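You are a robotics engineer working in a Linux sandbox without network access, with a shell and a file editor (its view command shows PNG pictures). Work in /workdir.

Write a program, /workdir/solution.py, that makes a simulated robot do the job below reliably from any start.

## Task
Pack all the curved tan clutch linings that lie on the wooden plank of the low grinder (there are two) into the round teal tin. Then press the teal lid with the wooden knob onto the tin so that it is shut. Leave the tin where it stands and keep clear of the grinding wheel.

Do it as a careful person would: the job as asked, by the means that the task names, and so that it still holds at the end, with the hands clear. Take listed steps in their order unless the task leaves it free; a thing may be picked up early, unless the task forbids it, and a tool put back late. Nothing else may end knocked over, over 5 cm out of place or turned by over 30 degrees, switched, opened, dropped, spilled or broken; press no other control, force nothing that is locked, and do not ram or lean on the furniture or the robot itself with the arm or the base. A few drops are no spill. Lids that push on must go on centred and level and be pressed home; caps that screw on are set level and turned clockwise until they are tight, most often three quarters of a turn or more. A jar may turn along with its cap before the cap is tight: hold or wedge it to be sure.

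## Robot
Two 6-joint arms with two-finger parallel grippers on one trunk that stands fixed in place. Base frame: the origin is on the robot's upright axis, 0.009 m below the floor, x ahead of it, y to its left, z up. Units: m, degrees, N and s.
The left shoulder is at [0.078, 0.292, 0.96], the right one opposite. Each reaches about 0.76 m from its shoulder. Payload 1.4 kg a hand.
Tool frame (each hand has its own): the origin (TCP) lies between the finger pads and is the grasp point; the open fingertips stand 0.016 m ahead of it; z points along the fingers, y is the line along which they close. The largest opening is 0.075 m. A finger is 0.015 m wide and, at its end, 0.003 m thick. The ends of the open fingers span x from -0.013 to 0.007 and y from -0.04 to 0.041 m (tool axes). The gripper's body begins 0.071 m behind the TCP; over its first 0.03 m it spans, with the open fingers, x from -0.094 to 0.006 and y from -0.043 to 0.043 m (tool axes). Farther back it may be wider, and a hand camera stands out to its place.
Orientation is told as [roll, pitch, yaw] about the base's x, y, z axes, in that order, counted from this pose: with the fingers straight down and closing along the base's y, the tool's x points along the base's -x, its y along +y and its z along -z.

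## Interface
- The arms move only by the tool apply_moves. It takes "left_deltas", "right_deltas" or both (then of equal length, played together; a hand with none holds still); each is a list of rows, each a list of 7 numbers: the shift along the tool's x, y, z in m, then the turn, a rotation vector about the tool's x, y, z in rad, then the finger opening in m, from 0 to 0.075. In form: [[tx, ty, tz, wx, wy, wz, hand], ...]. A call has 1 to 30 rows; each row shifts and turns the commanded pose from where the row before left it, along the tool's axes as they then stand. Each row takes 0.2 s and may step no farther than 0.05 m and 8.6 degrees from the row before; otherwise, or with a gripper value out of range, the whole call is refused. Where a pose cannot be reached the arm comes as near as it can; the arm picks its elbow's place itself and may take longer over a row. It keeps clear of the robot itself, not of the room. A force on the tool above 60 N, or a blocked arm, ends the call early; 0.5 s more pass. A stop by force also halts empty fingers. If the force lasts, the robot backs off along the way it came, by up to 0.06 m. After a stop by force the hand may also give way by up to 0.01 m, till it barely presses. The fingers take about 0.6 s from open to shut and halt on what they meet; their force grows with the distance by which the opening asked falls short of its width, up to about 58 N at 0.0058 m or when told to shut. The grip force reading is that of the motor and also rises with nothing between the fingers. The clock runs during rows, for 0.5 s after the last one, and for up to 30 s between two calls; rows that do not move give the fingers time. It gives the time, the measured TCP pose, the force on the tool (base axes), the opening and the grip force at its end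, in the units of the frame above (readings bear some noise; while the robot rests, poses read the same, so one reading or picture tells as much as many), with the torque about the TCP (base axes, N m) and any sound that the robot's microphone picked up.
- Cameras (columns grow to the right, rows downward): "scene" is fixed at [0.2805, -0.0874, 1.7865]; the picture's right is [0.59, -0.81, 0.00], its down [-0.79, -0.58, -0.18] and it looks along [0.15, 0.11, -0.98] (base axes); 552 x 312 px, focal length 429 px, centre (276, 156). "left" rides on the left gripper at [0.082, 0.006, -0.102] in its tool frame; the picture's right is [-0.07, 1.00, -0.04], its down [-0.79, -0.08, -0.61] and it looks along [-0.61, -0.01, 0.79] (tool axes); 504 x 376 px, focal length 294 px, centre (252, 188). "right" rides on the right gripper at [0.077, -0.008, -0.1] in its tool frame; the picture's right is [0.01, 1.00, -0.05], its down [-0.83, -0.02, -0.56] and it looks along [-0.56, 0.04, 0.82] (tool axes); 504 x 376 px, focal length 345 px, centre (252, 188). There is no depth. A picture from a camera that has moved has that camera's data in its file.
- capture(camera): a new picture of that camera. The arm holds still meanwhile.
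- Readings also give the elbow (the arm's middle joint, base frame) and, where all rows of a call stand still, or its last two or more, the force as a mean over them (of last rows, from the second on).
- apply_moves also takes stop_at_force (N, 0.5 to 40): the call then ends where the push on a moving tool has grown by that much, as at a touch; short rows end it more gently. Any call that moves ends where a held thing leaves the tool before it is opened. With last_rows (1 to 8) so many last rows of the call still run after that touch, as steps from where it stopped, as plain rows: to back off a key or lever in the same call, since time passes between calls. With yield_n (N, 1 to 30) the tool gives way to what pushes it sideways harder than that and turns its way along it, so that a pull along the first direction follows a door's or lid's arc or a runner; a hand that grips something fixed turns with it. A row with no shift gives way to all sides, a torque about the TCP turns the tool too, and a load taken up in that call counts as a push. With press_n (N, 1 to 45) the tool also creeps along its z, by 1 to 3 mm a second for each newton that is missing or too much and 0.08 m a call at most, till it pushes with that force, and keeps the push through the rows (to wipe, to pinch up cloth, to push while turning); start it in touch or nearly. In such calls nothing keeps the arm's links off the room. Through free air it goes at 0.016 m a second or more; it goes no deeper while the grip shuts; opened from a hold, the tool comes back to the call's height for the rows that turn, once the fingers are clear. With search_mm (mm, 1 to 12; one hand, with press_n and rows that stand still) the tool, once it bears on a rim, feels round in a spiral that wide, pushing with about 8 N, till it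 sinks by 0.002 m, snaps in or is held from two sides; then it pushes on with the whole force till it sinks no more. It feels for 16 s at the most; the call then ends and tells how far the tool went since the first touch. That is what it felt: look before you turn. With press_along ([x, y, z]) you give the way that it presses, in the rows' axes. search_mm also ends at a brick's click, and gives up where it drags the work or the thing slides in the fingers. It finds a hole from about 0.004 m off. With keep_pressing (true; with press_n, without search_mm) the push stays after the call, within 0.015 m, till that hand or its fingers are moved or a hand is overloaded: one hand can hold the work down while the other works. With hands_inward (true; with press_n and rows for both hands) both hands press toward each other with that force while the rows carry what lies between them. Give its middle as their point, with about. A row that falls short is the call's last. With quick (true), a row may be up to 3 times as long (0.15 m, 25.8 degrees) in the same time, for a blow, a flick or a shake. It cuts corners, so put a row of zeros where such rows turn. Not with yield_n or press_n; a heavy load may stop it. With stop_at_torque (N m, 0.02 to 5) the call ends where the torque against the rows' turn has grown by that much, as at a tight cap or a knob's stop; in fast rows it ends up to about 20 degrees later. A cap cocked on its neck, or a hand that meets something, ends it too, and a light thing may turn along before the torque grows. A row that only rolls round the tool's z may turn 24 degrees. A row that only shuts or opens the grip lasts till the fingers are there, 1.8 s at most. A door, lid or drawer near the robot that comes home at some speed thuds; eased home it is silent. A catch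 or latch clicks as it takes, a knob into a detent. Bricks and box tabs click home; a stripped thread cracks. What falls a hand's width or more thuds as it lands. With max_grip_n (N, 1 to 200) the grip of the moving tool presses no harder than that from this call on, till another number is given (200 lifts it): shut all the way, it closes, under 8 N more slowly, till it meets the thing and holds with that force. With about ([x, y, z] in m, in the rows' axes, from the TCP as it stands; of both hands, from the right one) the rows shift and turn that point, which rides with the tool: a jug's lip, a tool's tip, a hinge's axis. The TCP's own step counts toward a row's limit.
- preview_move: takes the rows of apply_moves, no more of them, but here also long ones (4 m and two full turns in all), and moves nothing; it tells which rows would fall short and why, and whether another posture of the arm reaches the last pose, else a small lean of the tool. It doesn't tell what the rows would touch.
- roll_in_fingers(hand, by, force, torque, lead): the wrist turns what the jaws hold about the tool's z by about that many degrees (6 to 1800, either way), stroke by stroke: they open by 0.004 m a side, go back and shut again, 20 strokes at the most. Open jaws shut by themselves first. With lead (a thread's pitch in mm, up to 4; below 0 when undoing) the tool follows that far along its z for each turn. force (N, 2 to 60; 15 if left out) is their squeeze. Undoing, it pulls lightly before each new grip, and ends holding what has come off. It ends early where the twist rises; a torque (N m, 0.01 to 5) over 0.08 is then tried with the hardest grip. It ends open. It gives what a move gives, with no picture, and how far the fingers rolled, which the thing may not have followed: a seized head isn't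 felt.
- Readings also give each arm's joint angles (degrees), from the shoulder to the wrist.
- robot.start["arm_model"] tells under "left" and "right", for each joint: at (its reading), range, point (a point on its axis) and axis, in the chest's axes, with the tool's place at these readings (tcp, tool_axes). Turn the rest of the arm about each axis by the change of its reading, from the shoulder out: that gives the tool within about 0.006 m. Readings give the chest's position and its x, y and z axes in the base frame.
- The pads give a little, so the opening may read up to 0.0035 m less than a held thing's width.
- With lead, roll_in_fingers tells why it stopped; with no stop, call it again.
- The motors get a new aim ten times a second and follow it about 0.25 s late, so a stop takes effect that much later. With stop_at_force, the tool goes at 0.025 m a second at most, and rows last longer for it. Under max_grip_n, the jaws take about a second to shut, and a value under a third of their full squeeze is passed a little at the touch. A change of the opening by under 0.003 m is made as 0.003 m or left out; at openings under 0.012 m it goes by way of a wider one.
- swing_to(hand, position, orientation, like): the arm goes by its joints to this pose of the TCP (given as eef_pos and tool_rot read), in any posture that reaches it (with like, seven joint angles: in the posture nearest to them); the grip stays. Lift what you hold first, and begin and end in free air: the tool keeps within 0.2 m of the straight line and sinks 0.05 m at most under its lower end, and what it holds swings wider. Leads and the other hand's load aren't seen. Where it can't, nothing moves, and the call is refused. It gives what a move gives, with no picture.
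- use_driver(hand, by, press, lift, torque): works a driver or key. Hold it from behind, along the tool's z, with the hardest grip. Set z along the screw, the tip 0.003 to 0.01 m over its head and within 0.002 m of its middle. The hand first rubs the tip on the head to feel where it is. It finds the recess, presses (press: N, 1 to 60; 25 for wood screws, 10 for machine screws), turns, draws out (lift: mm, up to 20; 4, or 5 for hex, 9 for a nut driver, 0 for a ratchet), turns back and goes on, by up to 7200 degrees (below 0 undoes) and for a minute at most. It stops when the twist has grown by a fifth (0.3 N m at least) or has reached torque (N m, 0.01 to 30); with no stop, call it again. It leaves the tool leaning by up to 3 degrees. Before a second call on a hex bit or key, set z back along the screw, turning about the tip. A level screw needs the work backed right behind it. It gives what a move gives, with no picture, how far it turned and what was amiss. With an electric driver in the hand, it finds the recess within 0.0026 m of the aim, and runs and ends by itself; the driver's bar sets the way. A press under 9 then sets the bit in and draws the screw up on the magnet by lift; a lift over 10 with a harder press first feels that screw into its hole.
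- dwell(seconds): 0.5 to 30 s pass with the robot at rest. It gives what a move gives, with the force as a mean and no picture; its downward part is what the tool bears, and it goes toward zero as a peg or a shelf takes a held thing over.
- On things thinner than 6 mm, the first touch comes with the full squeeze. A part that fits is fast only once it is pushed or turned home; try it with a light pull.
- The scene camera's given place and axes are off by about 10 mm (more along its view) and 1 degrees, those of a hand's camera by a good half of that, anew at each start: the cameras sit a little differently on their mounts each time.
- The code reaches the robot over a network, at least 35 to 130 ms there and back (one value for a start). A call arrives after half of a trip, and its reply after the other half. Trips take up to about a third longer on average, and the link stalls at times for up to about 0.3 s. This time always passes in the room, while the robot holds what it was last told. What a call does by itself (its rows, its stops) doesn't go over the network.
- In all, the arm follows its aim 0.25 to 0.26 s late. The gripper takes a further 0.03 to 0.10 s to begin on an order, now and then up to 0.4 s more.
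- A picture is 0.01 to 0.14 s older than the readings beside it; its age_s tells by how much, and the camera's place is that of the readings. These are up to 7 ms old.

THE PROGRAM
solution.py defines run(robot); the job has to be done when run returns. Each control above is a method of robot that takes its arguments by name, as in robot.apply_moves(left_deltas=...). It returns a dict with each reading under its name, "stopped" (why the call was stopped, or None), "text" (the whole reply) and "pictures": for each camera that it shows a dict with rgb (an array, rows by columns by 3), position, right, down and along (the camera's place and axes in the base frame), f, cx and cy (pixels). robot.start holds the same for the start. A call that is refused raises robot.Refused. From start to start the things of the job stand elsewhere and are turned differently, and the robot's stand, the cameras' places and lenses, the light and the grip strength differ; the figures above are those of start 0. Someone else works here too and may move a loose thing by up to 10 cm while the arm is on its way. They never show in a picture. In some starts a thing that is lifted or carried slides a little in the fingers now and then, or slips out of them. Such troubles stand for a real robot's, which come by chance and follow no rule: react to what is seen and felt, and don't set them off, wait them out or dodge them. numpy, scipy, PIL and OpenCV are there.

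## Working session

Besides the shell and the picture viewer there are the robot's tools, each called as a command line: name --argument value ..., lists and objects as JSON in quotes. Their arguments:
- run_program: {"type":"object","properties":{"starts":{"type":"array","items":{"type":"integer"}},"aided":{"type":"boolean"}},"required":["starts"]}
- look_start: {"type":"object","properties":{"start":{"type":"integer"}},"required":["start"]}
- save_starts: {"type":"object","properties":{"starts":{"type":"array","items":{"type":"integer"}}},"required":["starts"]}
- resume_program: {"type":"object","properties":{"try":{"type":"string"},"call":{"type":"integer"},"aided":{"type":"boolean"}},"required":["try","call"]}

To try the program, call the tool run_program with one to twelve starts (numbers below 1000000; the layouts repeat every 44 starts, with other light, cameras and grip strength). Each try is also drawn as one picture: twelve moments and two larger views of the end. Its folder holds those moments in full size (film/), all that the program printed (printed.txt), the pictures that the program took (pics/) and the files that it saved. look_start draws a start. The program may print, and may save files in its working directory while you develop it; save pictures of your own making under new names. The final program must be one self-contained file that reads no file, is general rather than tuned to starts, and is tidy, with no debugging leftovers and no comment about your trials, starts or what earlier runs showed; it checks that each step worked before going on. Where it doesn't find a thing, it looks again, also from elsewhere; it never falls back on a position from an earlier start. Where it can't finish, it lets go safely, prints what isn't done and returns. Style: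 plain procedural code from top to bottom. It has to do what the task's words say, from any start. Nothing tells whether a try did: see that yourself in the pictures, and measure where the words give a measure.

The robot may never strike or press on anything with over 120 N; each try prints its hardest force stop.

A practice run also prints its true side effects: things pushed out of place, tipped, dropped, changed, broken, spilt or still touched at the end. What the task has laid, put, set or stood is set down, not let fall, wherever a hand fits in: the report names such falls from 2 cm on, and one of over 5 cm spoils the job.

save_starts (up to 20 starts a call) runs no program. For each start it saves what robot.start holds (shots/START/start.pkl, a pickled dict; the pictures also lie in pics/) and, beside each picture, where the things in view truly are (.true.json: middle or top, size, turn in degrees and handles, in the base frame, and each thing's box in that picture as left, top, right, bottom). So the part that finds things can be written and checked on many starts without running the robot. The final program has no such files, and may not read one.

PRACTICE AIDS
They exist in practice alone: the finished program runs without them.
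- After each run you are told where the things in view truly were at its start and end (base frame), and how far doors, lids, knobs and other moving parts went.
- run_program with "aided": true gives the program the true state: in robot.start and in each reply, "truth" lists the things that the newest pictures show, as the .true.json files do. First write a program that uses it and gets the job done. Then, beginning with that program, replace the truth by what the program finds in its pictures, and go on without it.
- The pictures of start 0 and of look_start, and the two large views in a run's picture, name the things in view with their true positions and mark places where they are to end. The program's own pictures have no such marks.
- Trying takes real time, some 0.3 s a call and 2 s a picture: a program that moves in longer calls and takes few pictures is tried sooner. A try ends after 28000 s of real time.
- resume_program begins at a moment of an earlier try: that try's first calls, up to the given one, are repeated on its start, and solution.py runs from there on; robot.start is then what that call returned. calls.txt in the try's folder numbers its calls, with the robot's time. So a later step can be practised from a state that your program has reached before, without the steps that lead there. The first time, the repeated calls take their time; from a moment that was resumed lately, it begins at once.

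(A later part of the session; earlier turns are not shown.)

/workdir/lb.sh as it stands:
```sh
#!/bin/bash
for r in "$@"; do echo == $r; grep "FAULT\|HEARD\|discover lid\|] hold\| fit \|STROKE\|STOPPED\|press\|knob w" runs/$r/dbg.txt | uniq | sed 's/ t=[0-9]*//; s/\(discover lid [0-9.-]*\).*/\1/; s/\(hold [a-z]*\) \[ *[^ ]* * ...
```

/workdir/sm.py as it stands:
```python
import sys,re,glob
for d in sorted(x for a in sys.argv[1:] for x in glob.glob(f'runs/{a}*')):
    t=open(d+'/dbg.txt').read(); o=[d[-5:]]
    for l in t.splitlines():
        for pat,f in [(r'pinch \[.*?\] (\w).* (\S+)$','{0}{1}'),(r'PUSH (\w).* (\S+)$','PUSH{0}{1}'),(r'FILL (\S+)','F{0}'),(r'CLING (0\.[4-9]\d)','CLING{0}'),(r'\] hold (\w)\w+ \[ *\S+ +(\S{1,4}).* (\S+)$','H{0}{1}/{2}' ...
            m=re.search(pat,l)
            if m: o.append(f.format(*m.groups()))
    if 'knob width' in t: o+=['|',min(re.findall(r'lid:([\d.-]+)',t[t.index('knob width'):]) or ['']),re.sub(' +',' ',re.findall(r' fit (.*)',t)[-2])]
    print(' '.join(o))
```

run_program --starts '[22018,22000,22001,22002,22003,22006,22007,22009,22011,22013,22017,22019]'

```text
start 22018: the program ran to its end; ended at 233 s after 117 calls; force stops 0; side effects: none; picture: runs/058_start22018/film.png
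truly, at the start (base frame, m): clutch lining middle [0.541, -0.161, 0.55], turned -92.0 degrees; packing tin middle [0.545, -0.05, 0.569], turned -95.0 degrees; clutch lining middle [0.479, -0.085, 0.55], turned -75.0 degrees; low grinder wheel middle [0.677, -0.338, 0.669], turned to -0.0 degrees (shut 0.0, open 360.0); lid middle [0.657, -0.019, 0.566], turned -95.0 degrees
truly, at the end (base frame, m): packing tin middle [0.545, -0.05, 0.569], turned -95.0 degrees; low grinder wheel middle [0.677, -0.338, 0.669], turned to -0.0 degrees (shut 0.0, open 360.0); low grinder switch middle [0.63, -0.375, 0.581], turned to -12.0 degrees (shut -12.0, open 12.0); lid middle [0.545, -0.05, 0.602], turned -97.0 degrees
truly, parts that move: low grinder wheel turns from 0 (shut) to 360 (open) degrees: -0 at the start, -0 to -0 on the way, -0 at the end; fan rotor turns from 0 (shut) to 360 (open) degrees: 0 at the start, 0 to 0 on the way, 0 at the end; low grinder switch turns from -12 (shut) to 12 (open) degrees: -12 at the start, -12 to -12 on the way, -12 at the end
Both linings are in the tin and its lid is pressed home.

start 22000: the program ran to its end; ended at 220 s after 108 calls; force stops 0; side effects: none; picture: runs/058_start22000/film.png
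truly, at the start (base frame, m): clutch lining middle [0.567, -0.068, 0.565], turned 173.0 degrees; packing tin middle [0.525, 0.007, 0.584], turned -90.0 degrees; clutch lining middle [0.464, -0.039, 0.565], turned -73.0 degrees; low grinder wheel middle [0.682, -0.268, 0.684], turned to -0.0 degrees (shut 0.0, open 360.0); low grinder switch middle [0.638, -0.309, 0.596], turned to -12.0 degrees (shut -12.0, open 12.0); lid middle [0.634, 0.048, 0.581], turned -90.0 degrees
truly, at the end (base frame, m): packing tin middle [0.525, 0.007, 0.584], turned -90.0 degrees; low grinder wheel middle [0.682, -0.268, 0.684], turned to -0.0 degrees (shut 0.0, open 360.0); fan rotor middle [0.181, -0.473, 0.544], turned to 0.0 degrees (shut 0.0, open 360.0); low grinder switch middle [0.638, -0.309, 0.596], turned to -12.0 degrees (shut -12.0, open 12.0); lid middle [0.525, 0.007, 0.617], turned -91.0 degrees
truly, parts that move: low grinder wheel turns from 0 (shut) to 360 (open) degrees: -0 at the start, -0 to -0 on the way, -0 at the end; low grinder switch turns from -12 (shut) to 12 (open) degrees: -12 at the start, -12 to -12 on the way, -12 at the end; fan rotor turns from 0 (shut) to 360 (open) degrees: 0 at the start, 0 to 0 on the way, 0 at the end
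Both linings are in the tin and its lid is pressed home.

start 22001: the program ran to its end; ended at 176 s after 89 calls; force stops 0; side effects: none; picture: runs/058_start22001/film.png
truly, at the start (base frame, m): clutch lining middle [0.512, -0.123, 0.565], turned -15.0 degrees; packing tin middle [0.516, -0.014, 0.583], turned -94.0 degrees; clutch lining middle [0.449, -0.065, 0.565], turned -82.0 degrees; low grinder wheel middle [0.653, -0.3, 0.683], turned to -0.0 degrees (shut 0.0, open 360.0); lid middle [0.628, 0.018, 0.58], turned -94.0 degrees; low grinder switch middle [0.607, -0.338, 0.595], turned to -12.0 degrees (shut -12.0, open 12.0)
truly, at the end (base frame, m): packing tin middle [0.515, -0.014, 0.583], turned -94.0 degrees; low grinder wheel middle [0.653, -0.3, 0.683], turned to -0.0 degrees (shut 0.0, open 360.0); low grinder switch middle [0.607, -0.338, 0.595], turned to -12.0 degrees (shut -12.0, open 12.0); lid middle [0.515, -0.014, 0.616], turned -96.0 degrees; fan rotor middle [0.139, -0.469, 0.543], turned to 0.0 degrees (shut 0.0, open 360.0)
truly, parts that move: low grinder wheel turns from 0 (shut) to 360 (open) degrees: -0 at the start, -0 to -0 on the way, -0 at the end; low grinder switch turns from -12 (shut) to 12 (open) degrees: -12 at the start, -12 to -12 on the way, -12 at the end; fan rotor turns from 0 (shut) to 360 (open) degrees: 0 at the start, 0 to 0 on the way, 0 at the end
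Both linings are in the tin and its lid is pressed home.

start 22002: the program ran to its end; ended at 472 s after 261 calls; force stops 0; side effects: none; picture: runs/058_start22002/film.png
truly, at the start (base frame, m): clutch lining middle [0.483, -0.01, 0.557], turned -168.0 degrees; packing tin middle [0.473, 0.089, 0.575], turned -87.0 degrees; clutch lining middle [0.412, 0.041, 0.557], turned -73.0 degrees; low grinder wheel middle [0.644, -0.178, 0.675], turned to -0.0 degrees (shut 0.0, open 360.0); low grinder switch middle [0.603, -0.221, 0.587], turned to -12.0 degrees (shut -12.0, open 12.0); lid middle [0.581, 0.135, 0.572], turned -87.0 degrees
truly, at the end (base frame, m): packing tin middle [0.476, 0.092, 0.575], turned -87.0 degrees; lid middle [0.47, 0.099, 0.616], turned -83.0 degrees; low grinder wheel middle [0.644, -0.178, 0.675], turned to -0.0 degrees (shut 0.0, open 360.0); low grinder switch middle [0.603, -0.221, 0.587], turned to -12.0 degrees (shut -12.0, open 12.0); fan rotor middle [0.154, -0.408, 0.535], turned to 0.0 degrees (shut 0.0, open 360.0)
truly, parts that move: low grinder wheel turns from 0 (shut) to 360 (open) degrees: -0 at the start, -0 to -0 on the way, -0 at the end; low grinder switch turns from -12 (shut) to 12 (open) degrees: -12 at the start, -12 to -12 on the way, -12 at the end; fan rotor turns from 0 (shut) to 360 (open) degrees: 0 at the start, 0 to 0 on the way, 0 at the end
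Not done: the lid did not go home. 2 of 2 linings are packed and the tin is not shut.

start 22003: the program ran to its end; ended at 200 s after 90 calls; force stops 0; side effects: none; picture: runs/058_start22003/film.png
truly, at the start (base frame, m): clutch lining middle [0.492, -0.089, 0.555], turned 138.0 degrees; packing tin middle [0.481, 0.023, 0.574], turned -91.0 degrees; clutch lining middle [0.422, -0.033, 0.555], turned -59.0 degrees; low grinder wheel middle [0.634, -0.255, 0.674], turned to -0.0 degrees (shut 0.0, open 360.0); low grinder switch middle [0.59, -0.295, 0.586], turned to -12.0 degrees (shut -12.0, open 12.0); lid middle [0.591, 0.062, 0.57], turned -91.0 degrees
truly, at the end (base frame, m): packing tin middle [0.481, 0.022, 0.574], turned -91.0 degrees; low grinder wheel middle [0.634, -0.255, 0.674], turned to -0.0 degrees (shut 0.0, open 360.0); low grinder switch middle [0.59, -0.295, 0.586], turned to -12.0 degrees (shut -12.0, open 12.0); lid middle [0.481, 0.022, 0.607], turned -90.0 degrees; fan rotor middle [0.13, -0.452, 0.534], turned to 0.0 degrees (shut 0.0, open 360.0)
truly, parts that move: low grinder wheel turns from 0 (shut) to 360 (open) degrees: -0 at the start, -0 to -0 on the way, -0 at the end; low grinder switch turns from -12 (shut) to 12 (open) degrees: -12 at the start, -12 to -12 on the way, -12 at the end; fan rotor turns from 0 (shut) to 360 (open) degrees: 0 at the start, 0 to 0 on the way, 0 at the end
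Both linings are in the tin and its lid is pressed home.

start 22006: the program ran to its end; ended at 189 s after 95 calls; force stops 0; side effects: none; picture: runs/058_start22006/film.png
truly, at the start (base frame, m): clutch lining middle [0.571, -0.055, 0.559], turned 28.0 degrees; packing tin middle [0.54, 0.037, 0.577], turned -83.0 degrees; clutch lining middle [0.48, -0.023, 0.559], turned -74.0 degrees; lid middle [0.645, 0.089, 0.574], turned -83.0 degrees; low grinder wheel middle [0.728, -0.219, 0.677], turned to -0.0 degrees (shut 0.0, open 360.0)
truly, at the end (base frame, m): packing tin middle [0.538, 0.038, 0.577], turned -84.0 degrees; fan rotor middle [0.253, -0.479, 0.538], turned to 0.0 degrees (shut 0.0, open 360.0); lid middle [0.538, 0.038, 0.61], turned -83.0 degrees
truly, parts that move: low grinder wheel turns from 0 (shut) to 360 (open) degrees: -0 at the start, -0 to -0 on the way, -0 at the end; fan rotor turns from 0 (shut) to 360 (open) degrees: 0 at the start, 0 to 0 on the way, 0 at the end; low grinder switch turns from -12 (shut) to 12 (open) degrees: -12 at the start, -12 to -12 on the way, -12 at the end
Both linings are in the tin and its lid is pressed home.

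start 22007: the program ran to its end; ended at 195 s after 96 calls; force stops 0; side effects: none; picture: runs/058_start22007/film.png
truly, at the start (base frame, m): clutch lining middle [0.504, -0.12, 0.555], turned -151.0 degrees; packing tin middle [0.526, -0.03, 0.573], turned -94.0 degrees; clutch lining middle [0.449, -0.061, 0.555], turned -85.0 degrees; low grinder wheel middle [0.662, -0.317, 0.673], turned to -0.0 degrees (shut 0.0, open 360.0); lid middle [0.639, 0.002, 0.57], turned -94.0 degrees; low grinder switch middle [0.615, -0.354, 0.585], turned to -12.0 degrees (shut -12.0, open 12.0)
truly, at the end (base frame, m): packing tin middle [0.526, -0.029, 0.573], turned -94.0 degrees; low grinder wheel middle [0.662, -0.317, 0.673], turned to -0.0 degrees (shut 0.0, open 360.0); low grinder switch middle [0.615, -0.354, 0.585], turned to -12.0 degrees (shut -12.0, open 12.0); lid middle [0.526, -0.029, 0.606], turned -97.0 degrees; fan rotor middle [0.146, -0.481, 0.533], turned to 0.0 degrees (shut 0.0, open 360.0)
truly, parts that move: low grinder wheel turns from 0 (shut) to 360 (open) degrees: -0 at the start, -0 to -0 on the way, -0 at the end; low grinder switch turns from -12 (shut) to 12 (open) degrees: -12 at the start, -12 to -12 on the way, -12 at the end; fan rotor turns from 0 (shut) to 360 (open) degrees: 0 at the start, 0 to 0 on the way, 0 at the end
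Both linings are in the tin and its lid is pressed home.

start 22009: the program ran to its end; ended at 276 s after 146 calls; force stops 0; side effects: none; picture: runs/058_start22009/film.png
truly, at the start (base frame, m): clutch lining middle [0.585, -0.033, 0.551], turned -87.0 degrees; packing tin middle [0.562, 0.062, 0.569], turned -88.0 degrees; clutch lining middle [0.504, 0.005, 0.551], turned -75.0 degrees; lid middle [0.67, 0.107, 0.566], turned -88.0 degrees; low grinder wheel middle [0.729, -0.207, 0.67], turned to -0.0 degrees (shut 0.0, open 360.0)
truly, at the end (base frame, m): packing tin middle [0.562, 0.063, 0.569], turned -88.0 degrees; fan rotor middle [0.235, -0.429, 0.53], turned to 0.0 degrees (shut 0.0, open 360.0); lid middle [0.562, 0.063, 0.602], turned -88.0 degrees
truly, parts that move: low grinder wheel turns from 0 (shut) to 360 (open) degrees: -0 at the start, -0 to -0 on the way, -0 at the end; fan rotor turns from 0 (shut) to 360 (open) degrees: 0 at the start, 0 to 0 on the way, 0 at the end; low grinder switch turns from -12 (shut) to 12 (open) degrees: -12 at the start, -12 to -12 on the way, -12 at the end
Both linings are in the tin and its lid is pressed home.

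start 22011: the program ran to its end; ended at 266 s after 122 calls; force stops 0; side effects: none; picture: runs/058_start22011/film.png
truly, at the start (base frame, m): clutch lining middle [0.513, -0.111, 0.559], turned -60.0 degrees; packing tin middle [0.516, -0.001, 0.577], turned -95.0 degrees; clutch lining middle [0.443, -0.03, 0.559], turned -94.0 degrees; low grinder wheel middle [0.645, -0.29, 0.678], turned to -0.0 degrees (shut 0.0, open 360.0); lid middle [0.63, 0.029, 0.574], turned -95.0 degrees
truly, at the end (base frame, m): packing tin middle [0.517, 0.001, 0.577], turned -96.0 degrees; low grinder wheel middle [0.645, -0.29, 0.678], turned to -0.0 degrees (shut 0.0, open 360.0); low grinder switch middle [0.598, -0.327, 0.59], turned to -12.0 degrees (shut -12.0, open 12.0); lid middle [0.517, 0.001, 0.61], turned -97.0 degrees
truly, parts that move: low grinder wheel turns from 0 (shut) to 360 (open) degrees: -0 at the start, -0 to -0 on the way, -0 at the end; low grinder switch turns from -12 (shut) to 12 (open) degrees: -12 at the start, -12 to -12 on the way, -12 at the end
Both linings are in the tin and its lid is pressed home.

start 22013: the program ran to its end; ended at 405 s after 192 calls; force stops 0; side effects: none; picture: runs/058_start22013/film.png
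truly, at the start (base frame, m): clutch lining middle [0.492, -0.033, 0.563], turned -139.0 degrees; packing tin middle [0.466, 0.057, 0.581], turned -90.0 degrees; clutch lining middle [0.405, 0.011, 0.563], turned -71.0 degrees; low grinder wheel middle [0.622, -0.219, 0.681], turned to -0.0 degrees (shut 0.0, open 360.0); lid middle [0.576, 0.097, 0.578], turned -90.0 degrees; low grinder switch middle [0.578, -0.26, 0.593], turned to -12.0 degrees (shut -12.0, open 12.0)
truly, at the end (base frame, m): packing tin middle [0.468, 0.058, 0.581], turned -91.0 degrees; low grinder wheel middle [0.622, -0.219, 0.681], turned to -0.0 degrees (shut 0.0, open 360.0); low grinder switch middle [0.578, -0.26, 0.593], turned to -12.0 degrees (shut -12.0, open 12.0); lid middle [0.468, 0.058, 0.614], turned -90.0 degrees; fan rotor middle [0.12, -0.421, 0.541], turned to 0.0 degrees (shut 0.0, open 360.0)
truly, parts that move: low grinder wheel turns from 0 (shut) to 360 (open) degrees: -0 at the start, -0 to -0 on the way, -0 at the end; low grinder switch turns from -12 (shut) to 12 (open) degrees: -12 at the start, -12 to -12 on the way, -12 at the end; fan rotor turns from 0 (shut) to 360 (open) degrees: 0 at the start, 0 to 0 on the way, 0 at the end
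Both linings are in the tin and its lid is pressed home.

start 22017: the program ran to its end; ended at 218 s after 123 calls; force stops 0; side effects: none; picture: runs/058_start22017/film.png
truly, at the start (base frame, m): clutch lining middle [0.542, -0.133, 0.549], turned -84.0 degrees; packing tin middle [0.553, -0.027, 0.567], turned -91.0 degrees; clutch lining middle [0.481, -0.069, 0.549], turned -84.0 degrees; low grinder wheel middle [0.703, -0.306, 0.667], turned to -0.0 degrees (shut 0.0, open 360.0); lid middle [0.664, 0.011, 0.564], turned -91.0 degrees; low grinder switch middle [0.658, -0.346, 0.58], turned to -12.0 degrees (shut -12.0, open 12.0)
truly, at the end (base frame, m): packing tin middle [0.555, -0.026, 0.567], turned -92.0 degrees; low grinder wheel middle [0.703, -0.306, 0.667], turned to -0.0 degrees (shut 0.0, open 360.0); low grinder switch middle [0.658, -0.346, 0.58], turned to -12.0 degrees (shut -12.0, open 12.0); lid middle [0.555, -0.026, 0.6], turned -94.0 degrees
truly, parts that move: low grinder wheel turns from 0 (shut) to 360 (open) degrees: -0 at the start, -0 to -0 on the way, -0 at the end; low grinder switch turns from -12 (shut) to 12 (open) degrees: -12 at the start, -12 to -12 on the way, -12 at the end; fan rotor turns from 0 (shut) to 360 (open) degrees: 0 at the start, 0 to 0 on the way, 0 at the end
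Both linings are in the tin and its lid is pressed home.

start 22019: the program ran to its end; ended at 367 s after 187 calls; force stops 0; side effects: none; picture: runs/058_start22019/film.png
truly, at the start (base frame, m): clutch lining middle [0.509, -0.06, 0.553], turned -40.0 degrees; packing tin middle [0.486, 0.039, 0.571], turned -89.0 degrees; clutch lining middle [0.418, 0.003, 0.553], turned -67.0 degrees; low grinder wheel middle [0.646, -0.235, 0.672], turned to -0.0 degrees (shut 0.0, open 360.0); low grinder switch middle [0.602, -0.277, 0.584], turned to -12.0 degrees (shut -12.0, open 12.0); lid middle [0.596, 0.08, 0.568], turned -89.0 degrees
truly, at the end (base frame, m): packing tin middle [0.492, 0.042, 0.571], turned -88.0 degrees; low grinder wheel middle [0.646, -0.235, 0.672], turned to -0.0 degrees (shut 0.0, open 360.0); low grinder switch middle [0.602, -0.277, 0.584], turned to -12.0 degrees (shut -12.0, open 12.0); lid middle [0.492, 0.042, 0.604], turned -88.0 degrees; fan rotor middle [0.147, -0.444, 0.532], turned to 0.0 degrees (shut 0.0, open 360.0)
truly, parts that move: low grinder wheel turns from 0 (shut) to 360 (open) degrees: -0 at the start, -0 to -0 on the way, -0 at the end; low grinder switch turns from -12 (shut) to 12 (open) degrees: -12 at the start, -12 to -12 on the way, -12 at the end; fan rotor turns from 0 (shut) to 360 (open) degrees: 0 at the start, 0 to 0 on the way, 0 at the end
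Both linings are in the tin and its lid is pressed home.
```

```bash
cd /workdir && python3 sm.py 058
```

```text
22000 r0.79 F0.21 r0.11 PUSHr0.62 r0.34 F0.31 Hl1.00/1.22 S snap | 0.23 [ 0.6 -0.7 -10.1] tilt [-2.2 1.8]
22001 r0.80 F0.21 r1.12 CLING0.42 F0.34 Hl0.90/1.24 S snap | 0.81 [-0.3 -1.1 -9.1] tilt [0.4 0.3]
22002 r0.96 F0.23 r1.08 F0.33 Hl0.49/1.85 S snap Hl0.00/0.07 pop S S snap pop snap Hl-0.0/0.17 pop S snap Hl0.05/0.13 Hl0.02/2.40 pop Hl0.00/2.37 Hl0.00/2.37 Hr0.54/1.80 | -0.01 [-9.8 -0.3 4.9] tilt [-0.8 1.3]
22003 l0.93 F0.22 r0.54 CLING0.40 F0.37 Hl0.75/1.58 S snap | 0.81 [ 0.3 0.7 -12. ] tilt [-0.2 0.1]
22006 r0.66 F0.22 r0.76 F0.38 Hl0.87/1.35 S snap | 0.71 [-0.4 -0. -6.6] tilt [-0.4 0.6]
22007 l0.90 F0.22 r0.93 F0.37 Hl0.93/1.16 S snap | 0.72 [ -0.1 -0.3 -11.4] tilt [ 0.2 -0. ]
22009 r0.64 F0.23 l-1.14 PUSHr0.33 l0.41 F0.38 Hl0.86/1.30 S Hl0.46/1.84 snap STOP Hl0.43/1.82 pop snap | 0.76 [ -0.4 0.1 -12.3] tilt [-0.3 -0.9]
22011 r0.72 F0.24 r0.23 BLK l0.10 PUSHl0.81 l0.79 F0.20 Hl0.83/1.45 S snap | 0.81 [ 1.1 0.1 -6.7] tilt [-1. 0.6]
22013 r0.88 F0.23 r0.21 F0.26 Hl0.58/1.74 S snap Hl0.00/0.10 BLK Hl0.15/2.41 Hl0.14/2.38 Hr0.47/1.81 BLK Hr0.44/1.93 pop S snap | -0.07 [ 0.2 0.4 -11.4] tilt [ 0.2 -0.1]
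22017 r0.77 F0.23 r0.15 PUSHr0.55 r0.55 F0.29 Hl1.08/0.94 S S snap | 0.47 [ 0.8 0.4 -11.4] tilt [ 1.8 -0.7]
22018 r0.68 F0.21 r-0.52 PUSHr0.69 r0.42 F0.35 Hl1.08/0.60 S snap | 0.16 [-1. -3.1 -7.7] tilt [-0.7 0.9]
22019 l0.88 F0.22 r0.05 PUSHl0.84 r0.63 F0.41 Hl0.63/1.69 S snap Hl-0.1/-0.02 pop S S snap Hl-0.1/0.21 Hl-0.0/0.08 BLK | 0.07 [ -3.9 -15.3 -31.3] tilt [-5.2 -6.1]
```

```bash
cd /workdir && ./lb.sh 058_start22002 058_start22013 058_start22019 2>&1 | cut -c1-220 | head -150
```

```text
== 058_start22002
[58] hold left 0.4975 q1.85;[58] fit [108.6 42.9 -50. ] tilt [0. 0.];[67] knob width 0.0204;[72] fit [-5.6 5.6 32. ] tilt [-5.1 2.3];[76] fit [-6.5 2.7 13.1] tilt [-4.9 2.7];[76] STROKE;[79] fit [ 0.8 0.2 -11.1] tilt [-0
== 058_start22013
[57] hold left 0.5839 q1.74;[57] fit [110.7 38.3 -50. ] tilt [0. 0.];[66] knob width 0.0203;[71] fit [-5.9 5.6 30.1] tilt [-4.7 2.4];[75] fit [-6.6 3.4 12.2] tilt [-4.7 2.8];[75] STROKE;[78] fit [ 1. 0.3 -11.6] tilt [-0.
== 058_start22019
[78] hold left 0.6362 q1.69;[78] fit [108.2 45.1 -50. ] tilt [0. 0.];[87] knob width 0.0205;[92] fit [-6.2 4.7 33.2] tilt [-4.7 2.4];[95] fit [-4.6 3.7 14.9] tilt [-5.4 2.8];[95] STROKE;[98] fit [ 0.4 0. -11.4] tilt [0. 
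```

```bash
cd /workdir && cat src/p5.py
```

```text
# ---------------------------------------------------------------- shutting the tin

def lid_fit(w):
    """How far the lid is off the tin's axis, how high its lower edge is over the rim, and its tilt."""
    lid = thing_pose(w, "lid")
    offset = lid[:3, 3] - place_of(w, "tin")
    debug(f"  fit {((offset - TIN_HEIGHT * UP) * 1000).round(1)} tilt {np.degrees(lid[:2, 2]).round(1)}")  # DEV
    return norm(offset[:2]), offset[2] - TIN_HEIGHT, norm(lid[:2, 2])


def lid_is_on(w, depth):
    offset, height, tilt = lid_fit(w)
    return offset < 0.006 and height < depth and tilt < 0.08


def knob_pose(lid, hold):
    """Tool poses that hold a lid: heading, pitch, roll, and the knob's depth in the fingers."""
    return lid @ pin(downward(*hold.T[:3]), xyz(-0.003, 0, hold.T[3]), KNOB_HEIGHT * UP)


def plan_hold(w, arm):
    """The most upright hold on the knob that also reaches the tin.

    Its last two numbers are the turn on the way and the share of its tilt that the lid still has on arrival.
    """
    lid, tin = thing_pose(w, "lid"), place_of(w, "tin")
    skirt = carry(lid, polar(LID_RADIUS, np.arange(8) * np.pi / 4, 0.012))
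    def on_tin(c, height):
        tilt = along(c.T[5].clip(0), np.cross(UP, lid[:3, 2]))
        height = TIN_HEIGHT + height + LID_RADIUS * norm(tilt, axis=-1)
        return knob_pose(frame(tin + along(height, UP), along(c.T[4], UP)) @ frame(turn=tilt), c)
    def score(c):
        poses = knob_pose(lid, c)
        q, strain = joints_for(w, arm, np.array([poses, on_tin(c, LID_HOME - 0.005), frame(0.03 * UP) @ poses]))
        clear = room(w, arm, q, 0.045, ["other arm", "lid"]).min(0)
        seen = unblocked(w, (poses @ arm.mount)[:, :3, 3], skirt, ["lid"]).mean(1)
        _, pitch, roll, depth, turn, unlevelled = c.T
        return (np.minimum(clear, 1.8) + seen - strain[0] - strain[1] - abs(pitch - 0.15) - (roll / 0.1) ** 2
                - ((depth - 0.005) / 0.005) ** 2 - 0.3 * abs(turn) - 1.5 * abs(unlevelled)
                - 0.5 * abs(q[1, :, 4] - np.pi / 2))
    options = scatter(2000, [-2, 0, 0, 0.005, -0.5, 0], [2, 1.5, 0, 0.008, 0.5, norm(lid[:2, 2])])
    hold, quality = search(score, options, [0.1, 0.1, 0.02, 0.001, 0.1, 0.03])
    return Record(arm=arm, hold=hold, quality=quality, on_rim=on_tin(hold, 0))


def take_lid(w, arm, hold):
    """Grip the lid by its knob; from then on its pose rides with the hand."""
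    def goal(height=0.0):
        return frame(height * UP) @ knob_pose(thing_pose(w, "lid"), hold)
    rest(w, arm.other)
    if not travel(w, arm, forward(arm, escape(w, arm, goal(0.03), 0.045, 5)[-1]), 0.045):
        return False
    found, place = look(w, arm).found, place_of(w, "lid")
    if not travel(w, arm, goal(0.03)):
        return False
    for _ in range(2):
        found |= look(w, arm).found
        if "lid" not in found or norm(place_of(w, "lid") - place) > 0.02:
            return False
        if not glide(w, arm, goal()):
            return False
    set_fingers(w, arm, 0, max_grip_n=200)
    debug(f"knob width {arm.width}")  # DEV
    if not holds(arm):
        let_go(w, arm)
        return False
    note_posture(w, arm)
    lid, arm.source = w.things["lid"], tool_pose(w, arm)
    lid.anchor = inv(arm.source)
    rim = carry(lid.anchor @ thing_pose(w, "lid"), polar(LID_RADIUS - 0.003, np.arange(32) * np.pi / 16, 0.004))
    lid.holder, arm.lift, arm.load = arm, LID_WEIGHT, np.column_stack([rim, np.full(len(rim), 0.004)])
    loosen(w, "lid", 0.002, 0.002, 0.04)
    return True


def lid_goal(w, arm, height, short, dip, turn=0.0):
    """The tool pose that holds the lid this high over the rim, this short of the tin's axis, its near edge dipped."""
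    lid, tin = thing_pose(w, "lid"), place_of(w, "tin")
    out = unit((tin - arm.point[0]) * [1, 1, 0])
    tilted = frame(turn=dip * np.cross(out, UP)) @ frame(turn=turn * UP) @ frame(turn=np.cross(lid[:3, 2], UP))
    return pin(tilted, lid[:3, 3], tin + (TIN_HEIGHT + height) * UP - short * out) @ tool_pose(w, arm)


def watch_tin(w, arm, avoid=()):
    """Bring the hand's camera to a side view of the tin."""
    wall = place_of(w, "tin") + polar(0.055, np.arange(8)[:, None] * np.pi / 4, [0, 0.08]).reshape(-1, 3)
    travel(w, arm, viewpoint(w, arm, wall, 0.35, 0.24, ("tin", "lid"), avoid), OPEN)


def see_lid_and_tin(w, arm):
    """Look with both hands until the free one has seen the tin and the held lid."""
    eyes = []
    for _ in range(4):
        if not holds(arm):
            break
        loosen(w, "lid", 0.003, 0.003, 0.05)
        loosen(w, "tin", 0.003)
        look(w, arm)
        view = look(w, arm.other)
        if {"lid", "tin"} <= view.found:
            return True
        eyes.append(camera_pose(view, w.x)[:3, 3])
        watch_tin(w, arm.other, eyes)
    return False


def seat_lid(w, arm, turn):
    """Carry the lid to the tin, hook its near edge over the rim, and lay it level. Tells whether it sits.

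    After two strokes in vain it is left lying on the rim, where it can be taken with a better hold.
    """
    if not (holds(arm) and travel(w, arm, frame(0.02 * UP) @ lid_goal(w, arm, *LID_STROKE[0], turn))):
        return False
    watch_tin(w, arm.other)
    levelled, strokes = False, 0
    for _ in range(12):
        if not see_lid_and_tin(w, arm):
            break
        offset, height, tilt = lid_fit(w)
        stroke = np.array([lid_goal(w, arm, *stage) for stage in LID_STROKE])
        if offset < 0.006 and height + LID_RADIUS * tilt < -0.0025:
            if tilt < 0.06 or levelled:
                return True
            levelled = follow(w, arm, [inverse(arm, lid_goal(w, arm, -0.008, 0, 0))[0]])
        elif offset < 0.01 and height < 0.003 and strokes > 1:
            return False
        elif height < 0.007:
            lift(w, arm, 0.025)
        elif norm((stroke[0] - tool_pose(w, arm))[:3, 3]) > 0.005:
            glide(w, arm, stroke[0])
        else:
            debug("STROKE")  # DEV
            follow(w, arm, inverse(arm, stroke[1:])[0])
            strokes += 1
    lift(w, arm, 0.025)
    return False


def press_lid(w, arm):
    """Press straight down, harder and harder until the lid snaps home, then ease off."""
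    loose, start = arm.aim, forward(arm, arm.q)
    def push(force):
        return send(w, arm, np.linspace(arm.aim, loose - lead_for(arm, force), 9)[1:])
    w.heard = ""
    for force in (5, 10, 15, 20, 26, 33, 42):
        if not push(force):
            return
        debug(f"press {force} moved {((forward(arm, arm.q) - start)[:3, 3] * 1000).round(1)} F {LOG[-1][2][arm.hand + '_wrist_force']}")  # DEV
        if "snap" in w.heard or norm((forward(arm, arm.q) - start)[:2, 3]) > 0.005 + 0.0004 * force:
            break
    push(2)


def release_lid(w, arm):
    """Open the fingers. A lid that has slipped out of them has to be found anew."""
    pose = thing_pose(w, "lid")
    del w.things["lid"]
    if holds(arm):
        slot = add_unknowns(w, np.zeros((6, len(w.x))), [*pose[:3, 3], *np.cross(UP, pose[:3, 2])],
                            [0.003, 0.003, 0.004, 0.06, 0.06, 0])
        w.things["lid"] = Record(slot=slot, holder=None)
    loosen(w, "tin", 0.003)
    let_go(w, arm)
    lift(w, arm, 0.03)


def move_lid(w, plan):
    """Take, seat and press the lid, and tell whether that was done. A leaning lid is only laid on the rim."""
    arm, seated, leaning = plan.arm, lid_is_on(w, -0.005), lid_fit(w)[2] > 0.35
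    if not take_lid(w, arm, plan.hold):
        arm.misses += 1
        return False
    if not seated:
        lift(w, arm, 0.02)
        if leaning and travel(w, arm, frame(0.02 * UP) @ plan.on_rim):
            glide(w, arm, plan.on_rim)
        elif holds(arm):
            seated = seat_lid(w, arm, plan.hold[4])
            offset, height, _ = lid_fit(w)
            if holds(arm) and (offset > 0.01 or height > 0.003):
                travel(w, arm, frame(0.002 * UP) @ arm.source)
    if seated:
        press_lid(w, arm)
    release_lid(w, arm)
    return seated


def shut_tin(w):
    """Work on the lid until it is seen to be home, with the hands off it."""
    shoved = np.zeros(3)
    for _ in range(8):
        plan, tin = best_of(plan_hold(w, arm) for arm in w.arms), place_of(w, "tin")
        debug(f"hold {plan.arm.hand} {plan.hold} {plan.quality:.2f}")  # DEV
        pressed = move_lid(w, plan)
        shoved += place_of(w, "tin") - tin
        rest(w, plan.arm)
        if together(w, w.x):
            watch_tin(w, plan.arm.other)
        if not (together(w, w.x) and {"lid", "tin"} <= look(w, plan.arm.other).found):
            w.things.pop("lid", None)
            look_around(w, ["lid", "tin"])
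        snapped = "snap" in w.heard.split("pop")[-1]
        if (snapped or pressed) and lid_is_on(w, LID_HOME + (0.004 if snapped else -0.0005)):
            return
        if norm(shoved) > 0.03:
            raise Stuck("the tin slides away under the lid")
    raise Stuck("the lid did not go home")
```

```bash
cd /workdir && for r in 22002 22013 22019; do echo == $r; grep -n "" runs/058_start$r/dbg.txt | awk '/STROKE/{f=1} f' | cut -c1-230 | head -42; done
```

```text
== 22002
100:[76 t=166] STROKE
101:[78 t=169] look left ['lid'] hand shift [-0.  0.  0.] lid:0.83/41/0.24
102:[79 t=169] look right ['lid', 'tin'] hand shift [-0.  -0.1  0.2] tin:0.78/34/0.30 lid:0.56/43/0.21
103:[79 t=169]   fit [  0.8   0.2 -11.1] tilt [-0.1  0.8]
104:[79 t=169]   fit [  0.8   0.2 -11.1] tilt [-0.1  0.8]
105:[80 t=172] press 5 moved [-1.1 -0.5 -2.7] F [-3.1, 1.3, 5.8]
106:[81 t=174] HEARD snap
107:[81 t=174] press 10 moved [-2.4 -0.4 -4.6] F [1.3, -1.3, 8.4]
108:[83 t=178]   glide [ 0.  0. 30.] 0.0
109:[84 t=179]   glide [-0.4 -0.4  0.4] 0.1
110:[84 t=179] route 2 1 enough 2.0 got 2.8 ends 2.0 9.8
111:[86 t=184] route 1 1 enough 2.0 got 3.4 ends 3.6 6.7
112:[88 t=186] look right ['lid', 'tin'] hand shift [3.2 1.9 5.4] tin:0.86/32/0.28 lid:0.58/38/0.58
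113:[88 t=186]   fit [ -9.5  -7.5 -34. ] tilt [-1.8 -6.7]
114:[88 t=186] hold left [ 1.339   0.0007  0.0032  0.0063  0.0017 -0.001 ] 0.07
115:[88 t=186]   fit [ -9.5  -7.5 -34. ] tilt [-1.8 -6.7]
116:[88 t=186]   fit [ -9.5  -7.5 -34. ] tilt [-1.8 -6.7]
117:[88 t=186] route 1 1 enough 2.0 got 4.7 ends 6.5 9.8
118:[90 t=193] route 1 1 enough 2.0 got 5.3 ends 9.6 5.3
119:[92 t=198] look left ['lid'] hand shift [ -4.5  -3.8 -14.5] lid:0.24/53/0.98
120:[92 t=198] route 1 1 enough 2.0 got 2.6 ends 3.5 2.6
121:[94 t=199] look left ['lid'] hand shift [-1.3 -0.9 -2.9] lid:0.47/40/0.82
122:[94 t=199]   glide [  1.6   1.6 -26. ] 0.6
123:[95 t=201]   glide [-2.3  0.5 -1.4] 0.3
124:[96 t=202]   glide [-2.2  0.6 -1.3] 0.3
125:[97 t=202]   glide [-1.4  0.9 -1.1] 0.4
126:[98 t=202] look left ['lid'] hand shift [ 0.4 -0.2 -0.8] lid:0.26/45/1.15
127:[98 t=202]   glide [-2.1  1.4  0.1] 0.4
128:[99 t=203]   glide [-3.   0.6 -0.6] 0.6
129:[100 t=204]   glide [-1.8  1.6 -0.8] 0.5
130:[101 t=205]   glide [-2.   1.7 -1. ] 0.6
131:[103 t=207] HEARD pop
132:[103 t=207] knob width 0.0204
133:[103 t=207]   glide [ 0.  0. 20.] 0.0
134:[104 t=208]   glide [ 1.4 -0.6  2.8] 0.4
135:[104 t=208] route 6 1 enough 2.0 got 2.6 ends -0.9 3.6
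136:[105 t=211] route 1 1 enough 2.0 got 3.2 ends 9.9 3.9
137:[107 t=215] look left ['lid'] hand shift [-0.1 -0.7  0.9] lid:0.86/53/0.27
138:[108 t=215] look right ['lid', 'tin'] hand shift [ 0.3 -1.1 -1.4] tin:0.78/64/0.21 lid:0.52/57/0.43 rim:0.93/40/0.35
139:[108 t=215]   fit [-1.6  9.1 46.5] tilt [-3.8  9.3]
140:[108 t=215]   glide [ -4.6 -11.1 -33.8] 6.7
141:[109 t=217]   glide [-2.9  1.  -1.5] 0.7
== 22013
101:[75 t=152] STROKE
102:[77 t=155] look left ['lid'] hand shift [-0.  0. -0.] lid:0.95/39/0.24
103:[78 t=155] look right ['lid', 'tin'] hand shift [-0.1 -0.1  0.1] tin:0.77/33/0.29 lid:0.60/43/0.18
104:[78 t=155]   fit [  1.    0.3 -11.6] tilt [-0.5  0.6]
105:[78 t=155]   fit [  1.    0.3 -11.6] tilt [-0.5  0.6]
106:[79 t=158] press 5 moved [-0.7  0.3 -2.1] F [0.3, 0.1, 5.0]
107:[80 t=160] HEARD snap
108:[80 t=160] press 10 moved [-1.9  1.4 -3.9] F [-0.7, 0.4, 10.0]
109:[82 t=163]   glide [ 0.  0. 30.] 0.0
110:[83 t=165]   glide [ 2.2 -1.2  1.6] 0.3
111:[83 t=165] route 2 1 enough 2.0 got 2.6 ends 1.9 9.8
112:[85 t=171] route 1 1 enough 2.0 got 3.2 ends 4.1 3.2
113:[87 t=172] look right ['lid', 'tin'] hand shift [2.5 3.5 5.7] tin:0.87/34/0.19 lid:0.38/40/0.32
114:[87 t=172]   fit [ -4.7 -10.7 -32.7] tilt [-4.4 -6. ]
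115:[87 t=172] hold left [ 1.2363  0.0026  0.0037  0.0064  0.0041 -0.0004] 0.10
116:[87 t=172]   fit [ -4.7 -10.7 -32.7] tilt [-4.4 -6. ]
117:[87 t=172]   fit [ -4.7 -10.7 -32.7] tilt [-4.4 -6. ]
118:[87 t=172] route 1 1 enough 2.0 got 3.4 ends 3.4 9.8
119:[89 t=182] route 1 1 enough 2.0 got 5.4 ends 9.8 5.4
120:[91 t=186] look left ['lid'] hand shift [-1.  -2.6 -1.1] lid:0.32/50/0.49
121:[91 t=186] route 1 1 enough 2.0 got 2.6 ends 5.3 2.6
122:[93 t=188] look left ['lid'] hand shift [-1.2 -1.   0.3] lid:0.50/41/0.49
123:[93 t=188]   glide [ -0.    0.3 -31.1] 0.1
124:[94 t=189] BLOCKED [ -0.7   1.6 -16.9]
125:[94 t=189] route 3 1 enough 2.0 got 2.7 ends 1.6 9.8
126:[96 t=195] route 1 1 enough 2.0 got 4.8 ends 9.8 5.1
127:[98 t=202] look right ['grinder', 'tin'] hand shift [0.8 0.3 0.4] grinder:0.64/28/0.17 tin:0.90/24/0.21 lid:0.08/37/1.69
128:[98 t=202] route 1 1 enough 2.0 got 5.0 ends 5.0 9.8
129:[99 t=208] route 1 1 enough 2.0 got 7.3 ends 9.8 7.3
130:[101 t=211] discover lid 0.82 [ 0.4673  0.0492  0.5942  0.0688  0.0105 -0.    ]
131:[101 t=211] look left ['grinder', 'lid', 'tin'] hand shift [ 1.9 -0.2  0.1] grinder:1.00/31/0.03 tin:0.74/46/0.24 lid:0.72/66/0.54
132:[101 t=211] route 1 1 enough 2.0 got 5.8 ends 7.3 5.8
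133:[103 t=215] look left ['grinder', 'lid'] hand shift [1.  1.  0.7] grinder:1.00/32/0.18 lid:0.42/66/0.77
134:[103 t=215] route 1 1 enough 2.0 got 5.7 ends 5.7 9.8
135:[104 t=218] route 1 1 enough 2.0 got 6.8 ends 9.8 6.8
136:[106 t=222] look right ['lid', 'tin'] hand shift [1.  0.5 2.2] tin:0.80/32/0.16 lid:0.24/45/1.11
137:[106 t=222]   fit [ -9.    8.5 -10.5] tilt [-13.8  18.4]
138:[106 t=222] hold left [-0.9414  0.1514 -0.0004  0.0063  0.0026  0.1866] 2.41
139:[106 t=222]   fit [ -9.    8.5 -10.5] tilt [-13.8  18.4]
140:[106 t=222]   fit [ -9.    8.5 -10.5] tilt [-13.8  18.4]
141:[106 t=222] route 1 1 enough 2.0 got 6.8 ends 6.8 9.8
142:[108 t=228] route 1 1 enough 2.0 got 5.1 ends 10.0 5.1
== 22019
120:[95 t=211] STROKE
121:[97 t=214] second search found grinder
122:[97 t=214] look left ['grinder', 'lid'] hand shift [ 0.1 -0.8  0.1] lid:0.88/42/0.25 grinder:1.00/14/0.18
123:[98 t=214] look right ['lid', 'tin'] hand shift [ 0.1 -0.2  0.1] tin:0.60/34/0.33 lid:0.63/41/0.28
124:[98 t=214]   fit [  0.4   0.  -11.4] tilt [0.  0.3]
125:[98 t=214]   fit [  0.4   0.  -11.4] tilt [0.  0.3]
126:[99 t=217] press 5 moved [-1.   0.7 -2.5] F [-0.8, -0.1, 4.2]
127:[100 t=219] HEARD snap
128:[100 t=219] press 10 moved [-2.7  0.7 -5. ] F [-1.1, 0.3, 10.1]
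129:[102 t=222]   glide [ 0.  0. 30.] 0.0
130:[103 t=224]   glide [-0.1 -0.6  1.2] 0.0
131:[103 t=224] route 2 1 enough 2.0 got 2.6 ends 1.9 9.8
132:[105 t=230] route 1 1 enough 2.0 got 4.8 ends 4.8 6.7
133:[107 t=231] look right ['lid', 'tin'] hand shift [1.4 3.6 4.7] tin:0.73/33/0.35 lid:0.42/38/0.51
134:[107 t=231]   fit [ -5.3 -11.2 -32.7] tilt [-1.1 -7.5]
135:[107 t=231] hold left [ 1.4025 -0.1135 -0.0105  0.0063  0.0203  0.0001] -0.02
136:[107 t=231]   fit [ -5.3 -11.2 -32.7] tilt [-1.1 -7.5]
137:[107 t=231]   fit [ -5.3 -11.2 -32.7] tilt [-1.1 -7.5]
138:[107 t=231] route 1 1 enough 2.0 got 6.6 ends 6.6 9.8
139:[109 t=239] route 1 1 enough 2.0 got 5.2 ends 9.7 5.2
140:[111 t=243] look left ['lid'] hand shift [-3.1 -7.6 -8.9] lid:0.43/46/0.60
141:[111 t=243] route 1 1 enough 2.0 got 2.6 ends 4.3 2.6
142:[113 t=245] look left ['lid'] hand shift [ 0.2 -0.   0.1] lid:0.28/25/0.70
143:[113 t=245]   glide [  0.7  -1.  -30.1] 0.3
144:[114 t=247]   glide [-0.8  0.6 -6.3] 0.2
145:[115 t=248]   glide [-0.8  0.6 -6. ] 0.2
146:[116 t=248]   glide [-1.   0.8 -6. ] 0.2
147:[118 t=249] look left ['lid'] hand shift [-0.2  0.  -0.4] lid:0.25/28/0.99
148:[118 t=249]   glide [-0.3  0.7 -5.3] 0.3
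149:[119 t=250]   glide [-0.3  0.7 -5. ] 0.3
150:[120 t=251]   glide [-0.4  0.9 -5. ] 0.3
151:[121 t=252]   glide [-0.2  0.5 -4.9] 0.3
152:[123 t=254] knob width 0.0202
153:[123 t=254]   glide [ 0.  0. 20.] 0.0
154:[124 t=256] HEARD pop
155:[124 t=256]   glide [ 1.2 -1.9  0.4] 0.3
156:[124 t=256] route 6 1 enough 2.0 got 2.8 ends -0.5 3.6
157:[125 t=258] route 1 1 enough 2.0 got 6.4 ends 9.8 6.4
158:[127 t=263] look left ['lid'] hand shift [-0.4 -0.6  1.4] lid:0.91/52/0.36
159:[128 t=263] look right ['lid', 'tin'] hand shift [ 3.6 -1.8  0.5] tin:0.71/64/0.37 lid:0.34/53/0.40 rim:0.68/40/0.39
160:[128 t=263]   fit [-2.3  1.  45.6] tilt [-2.6 12.6]
161:[128 t=263]   glide [ -4.6  -5.4 -33.1] 10.1
```

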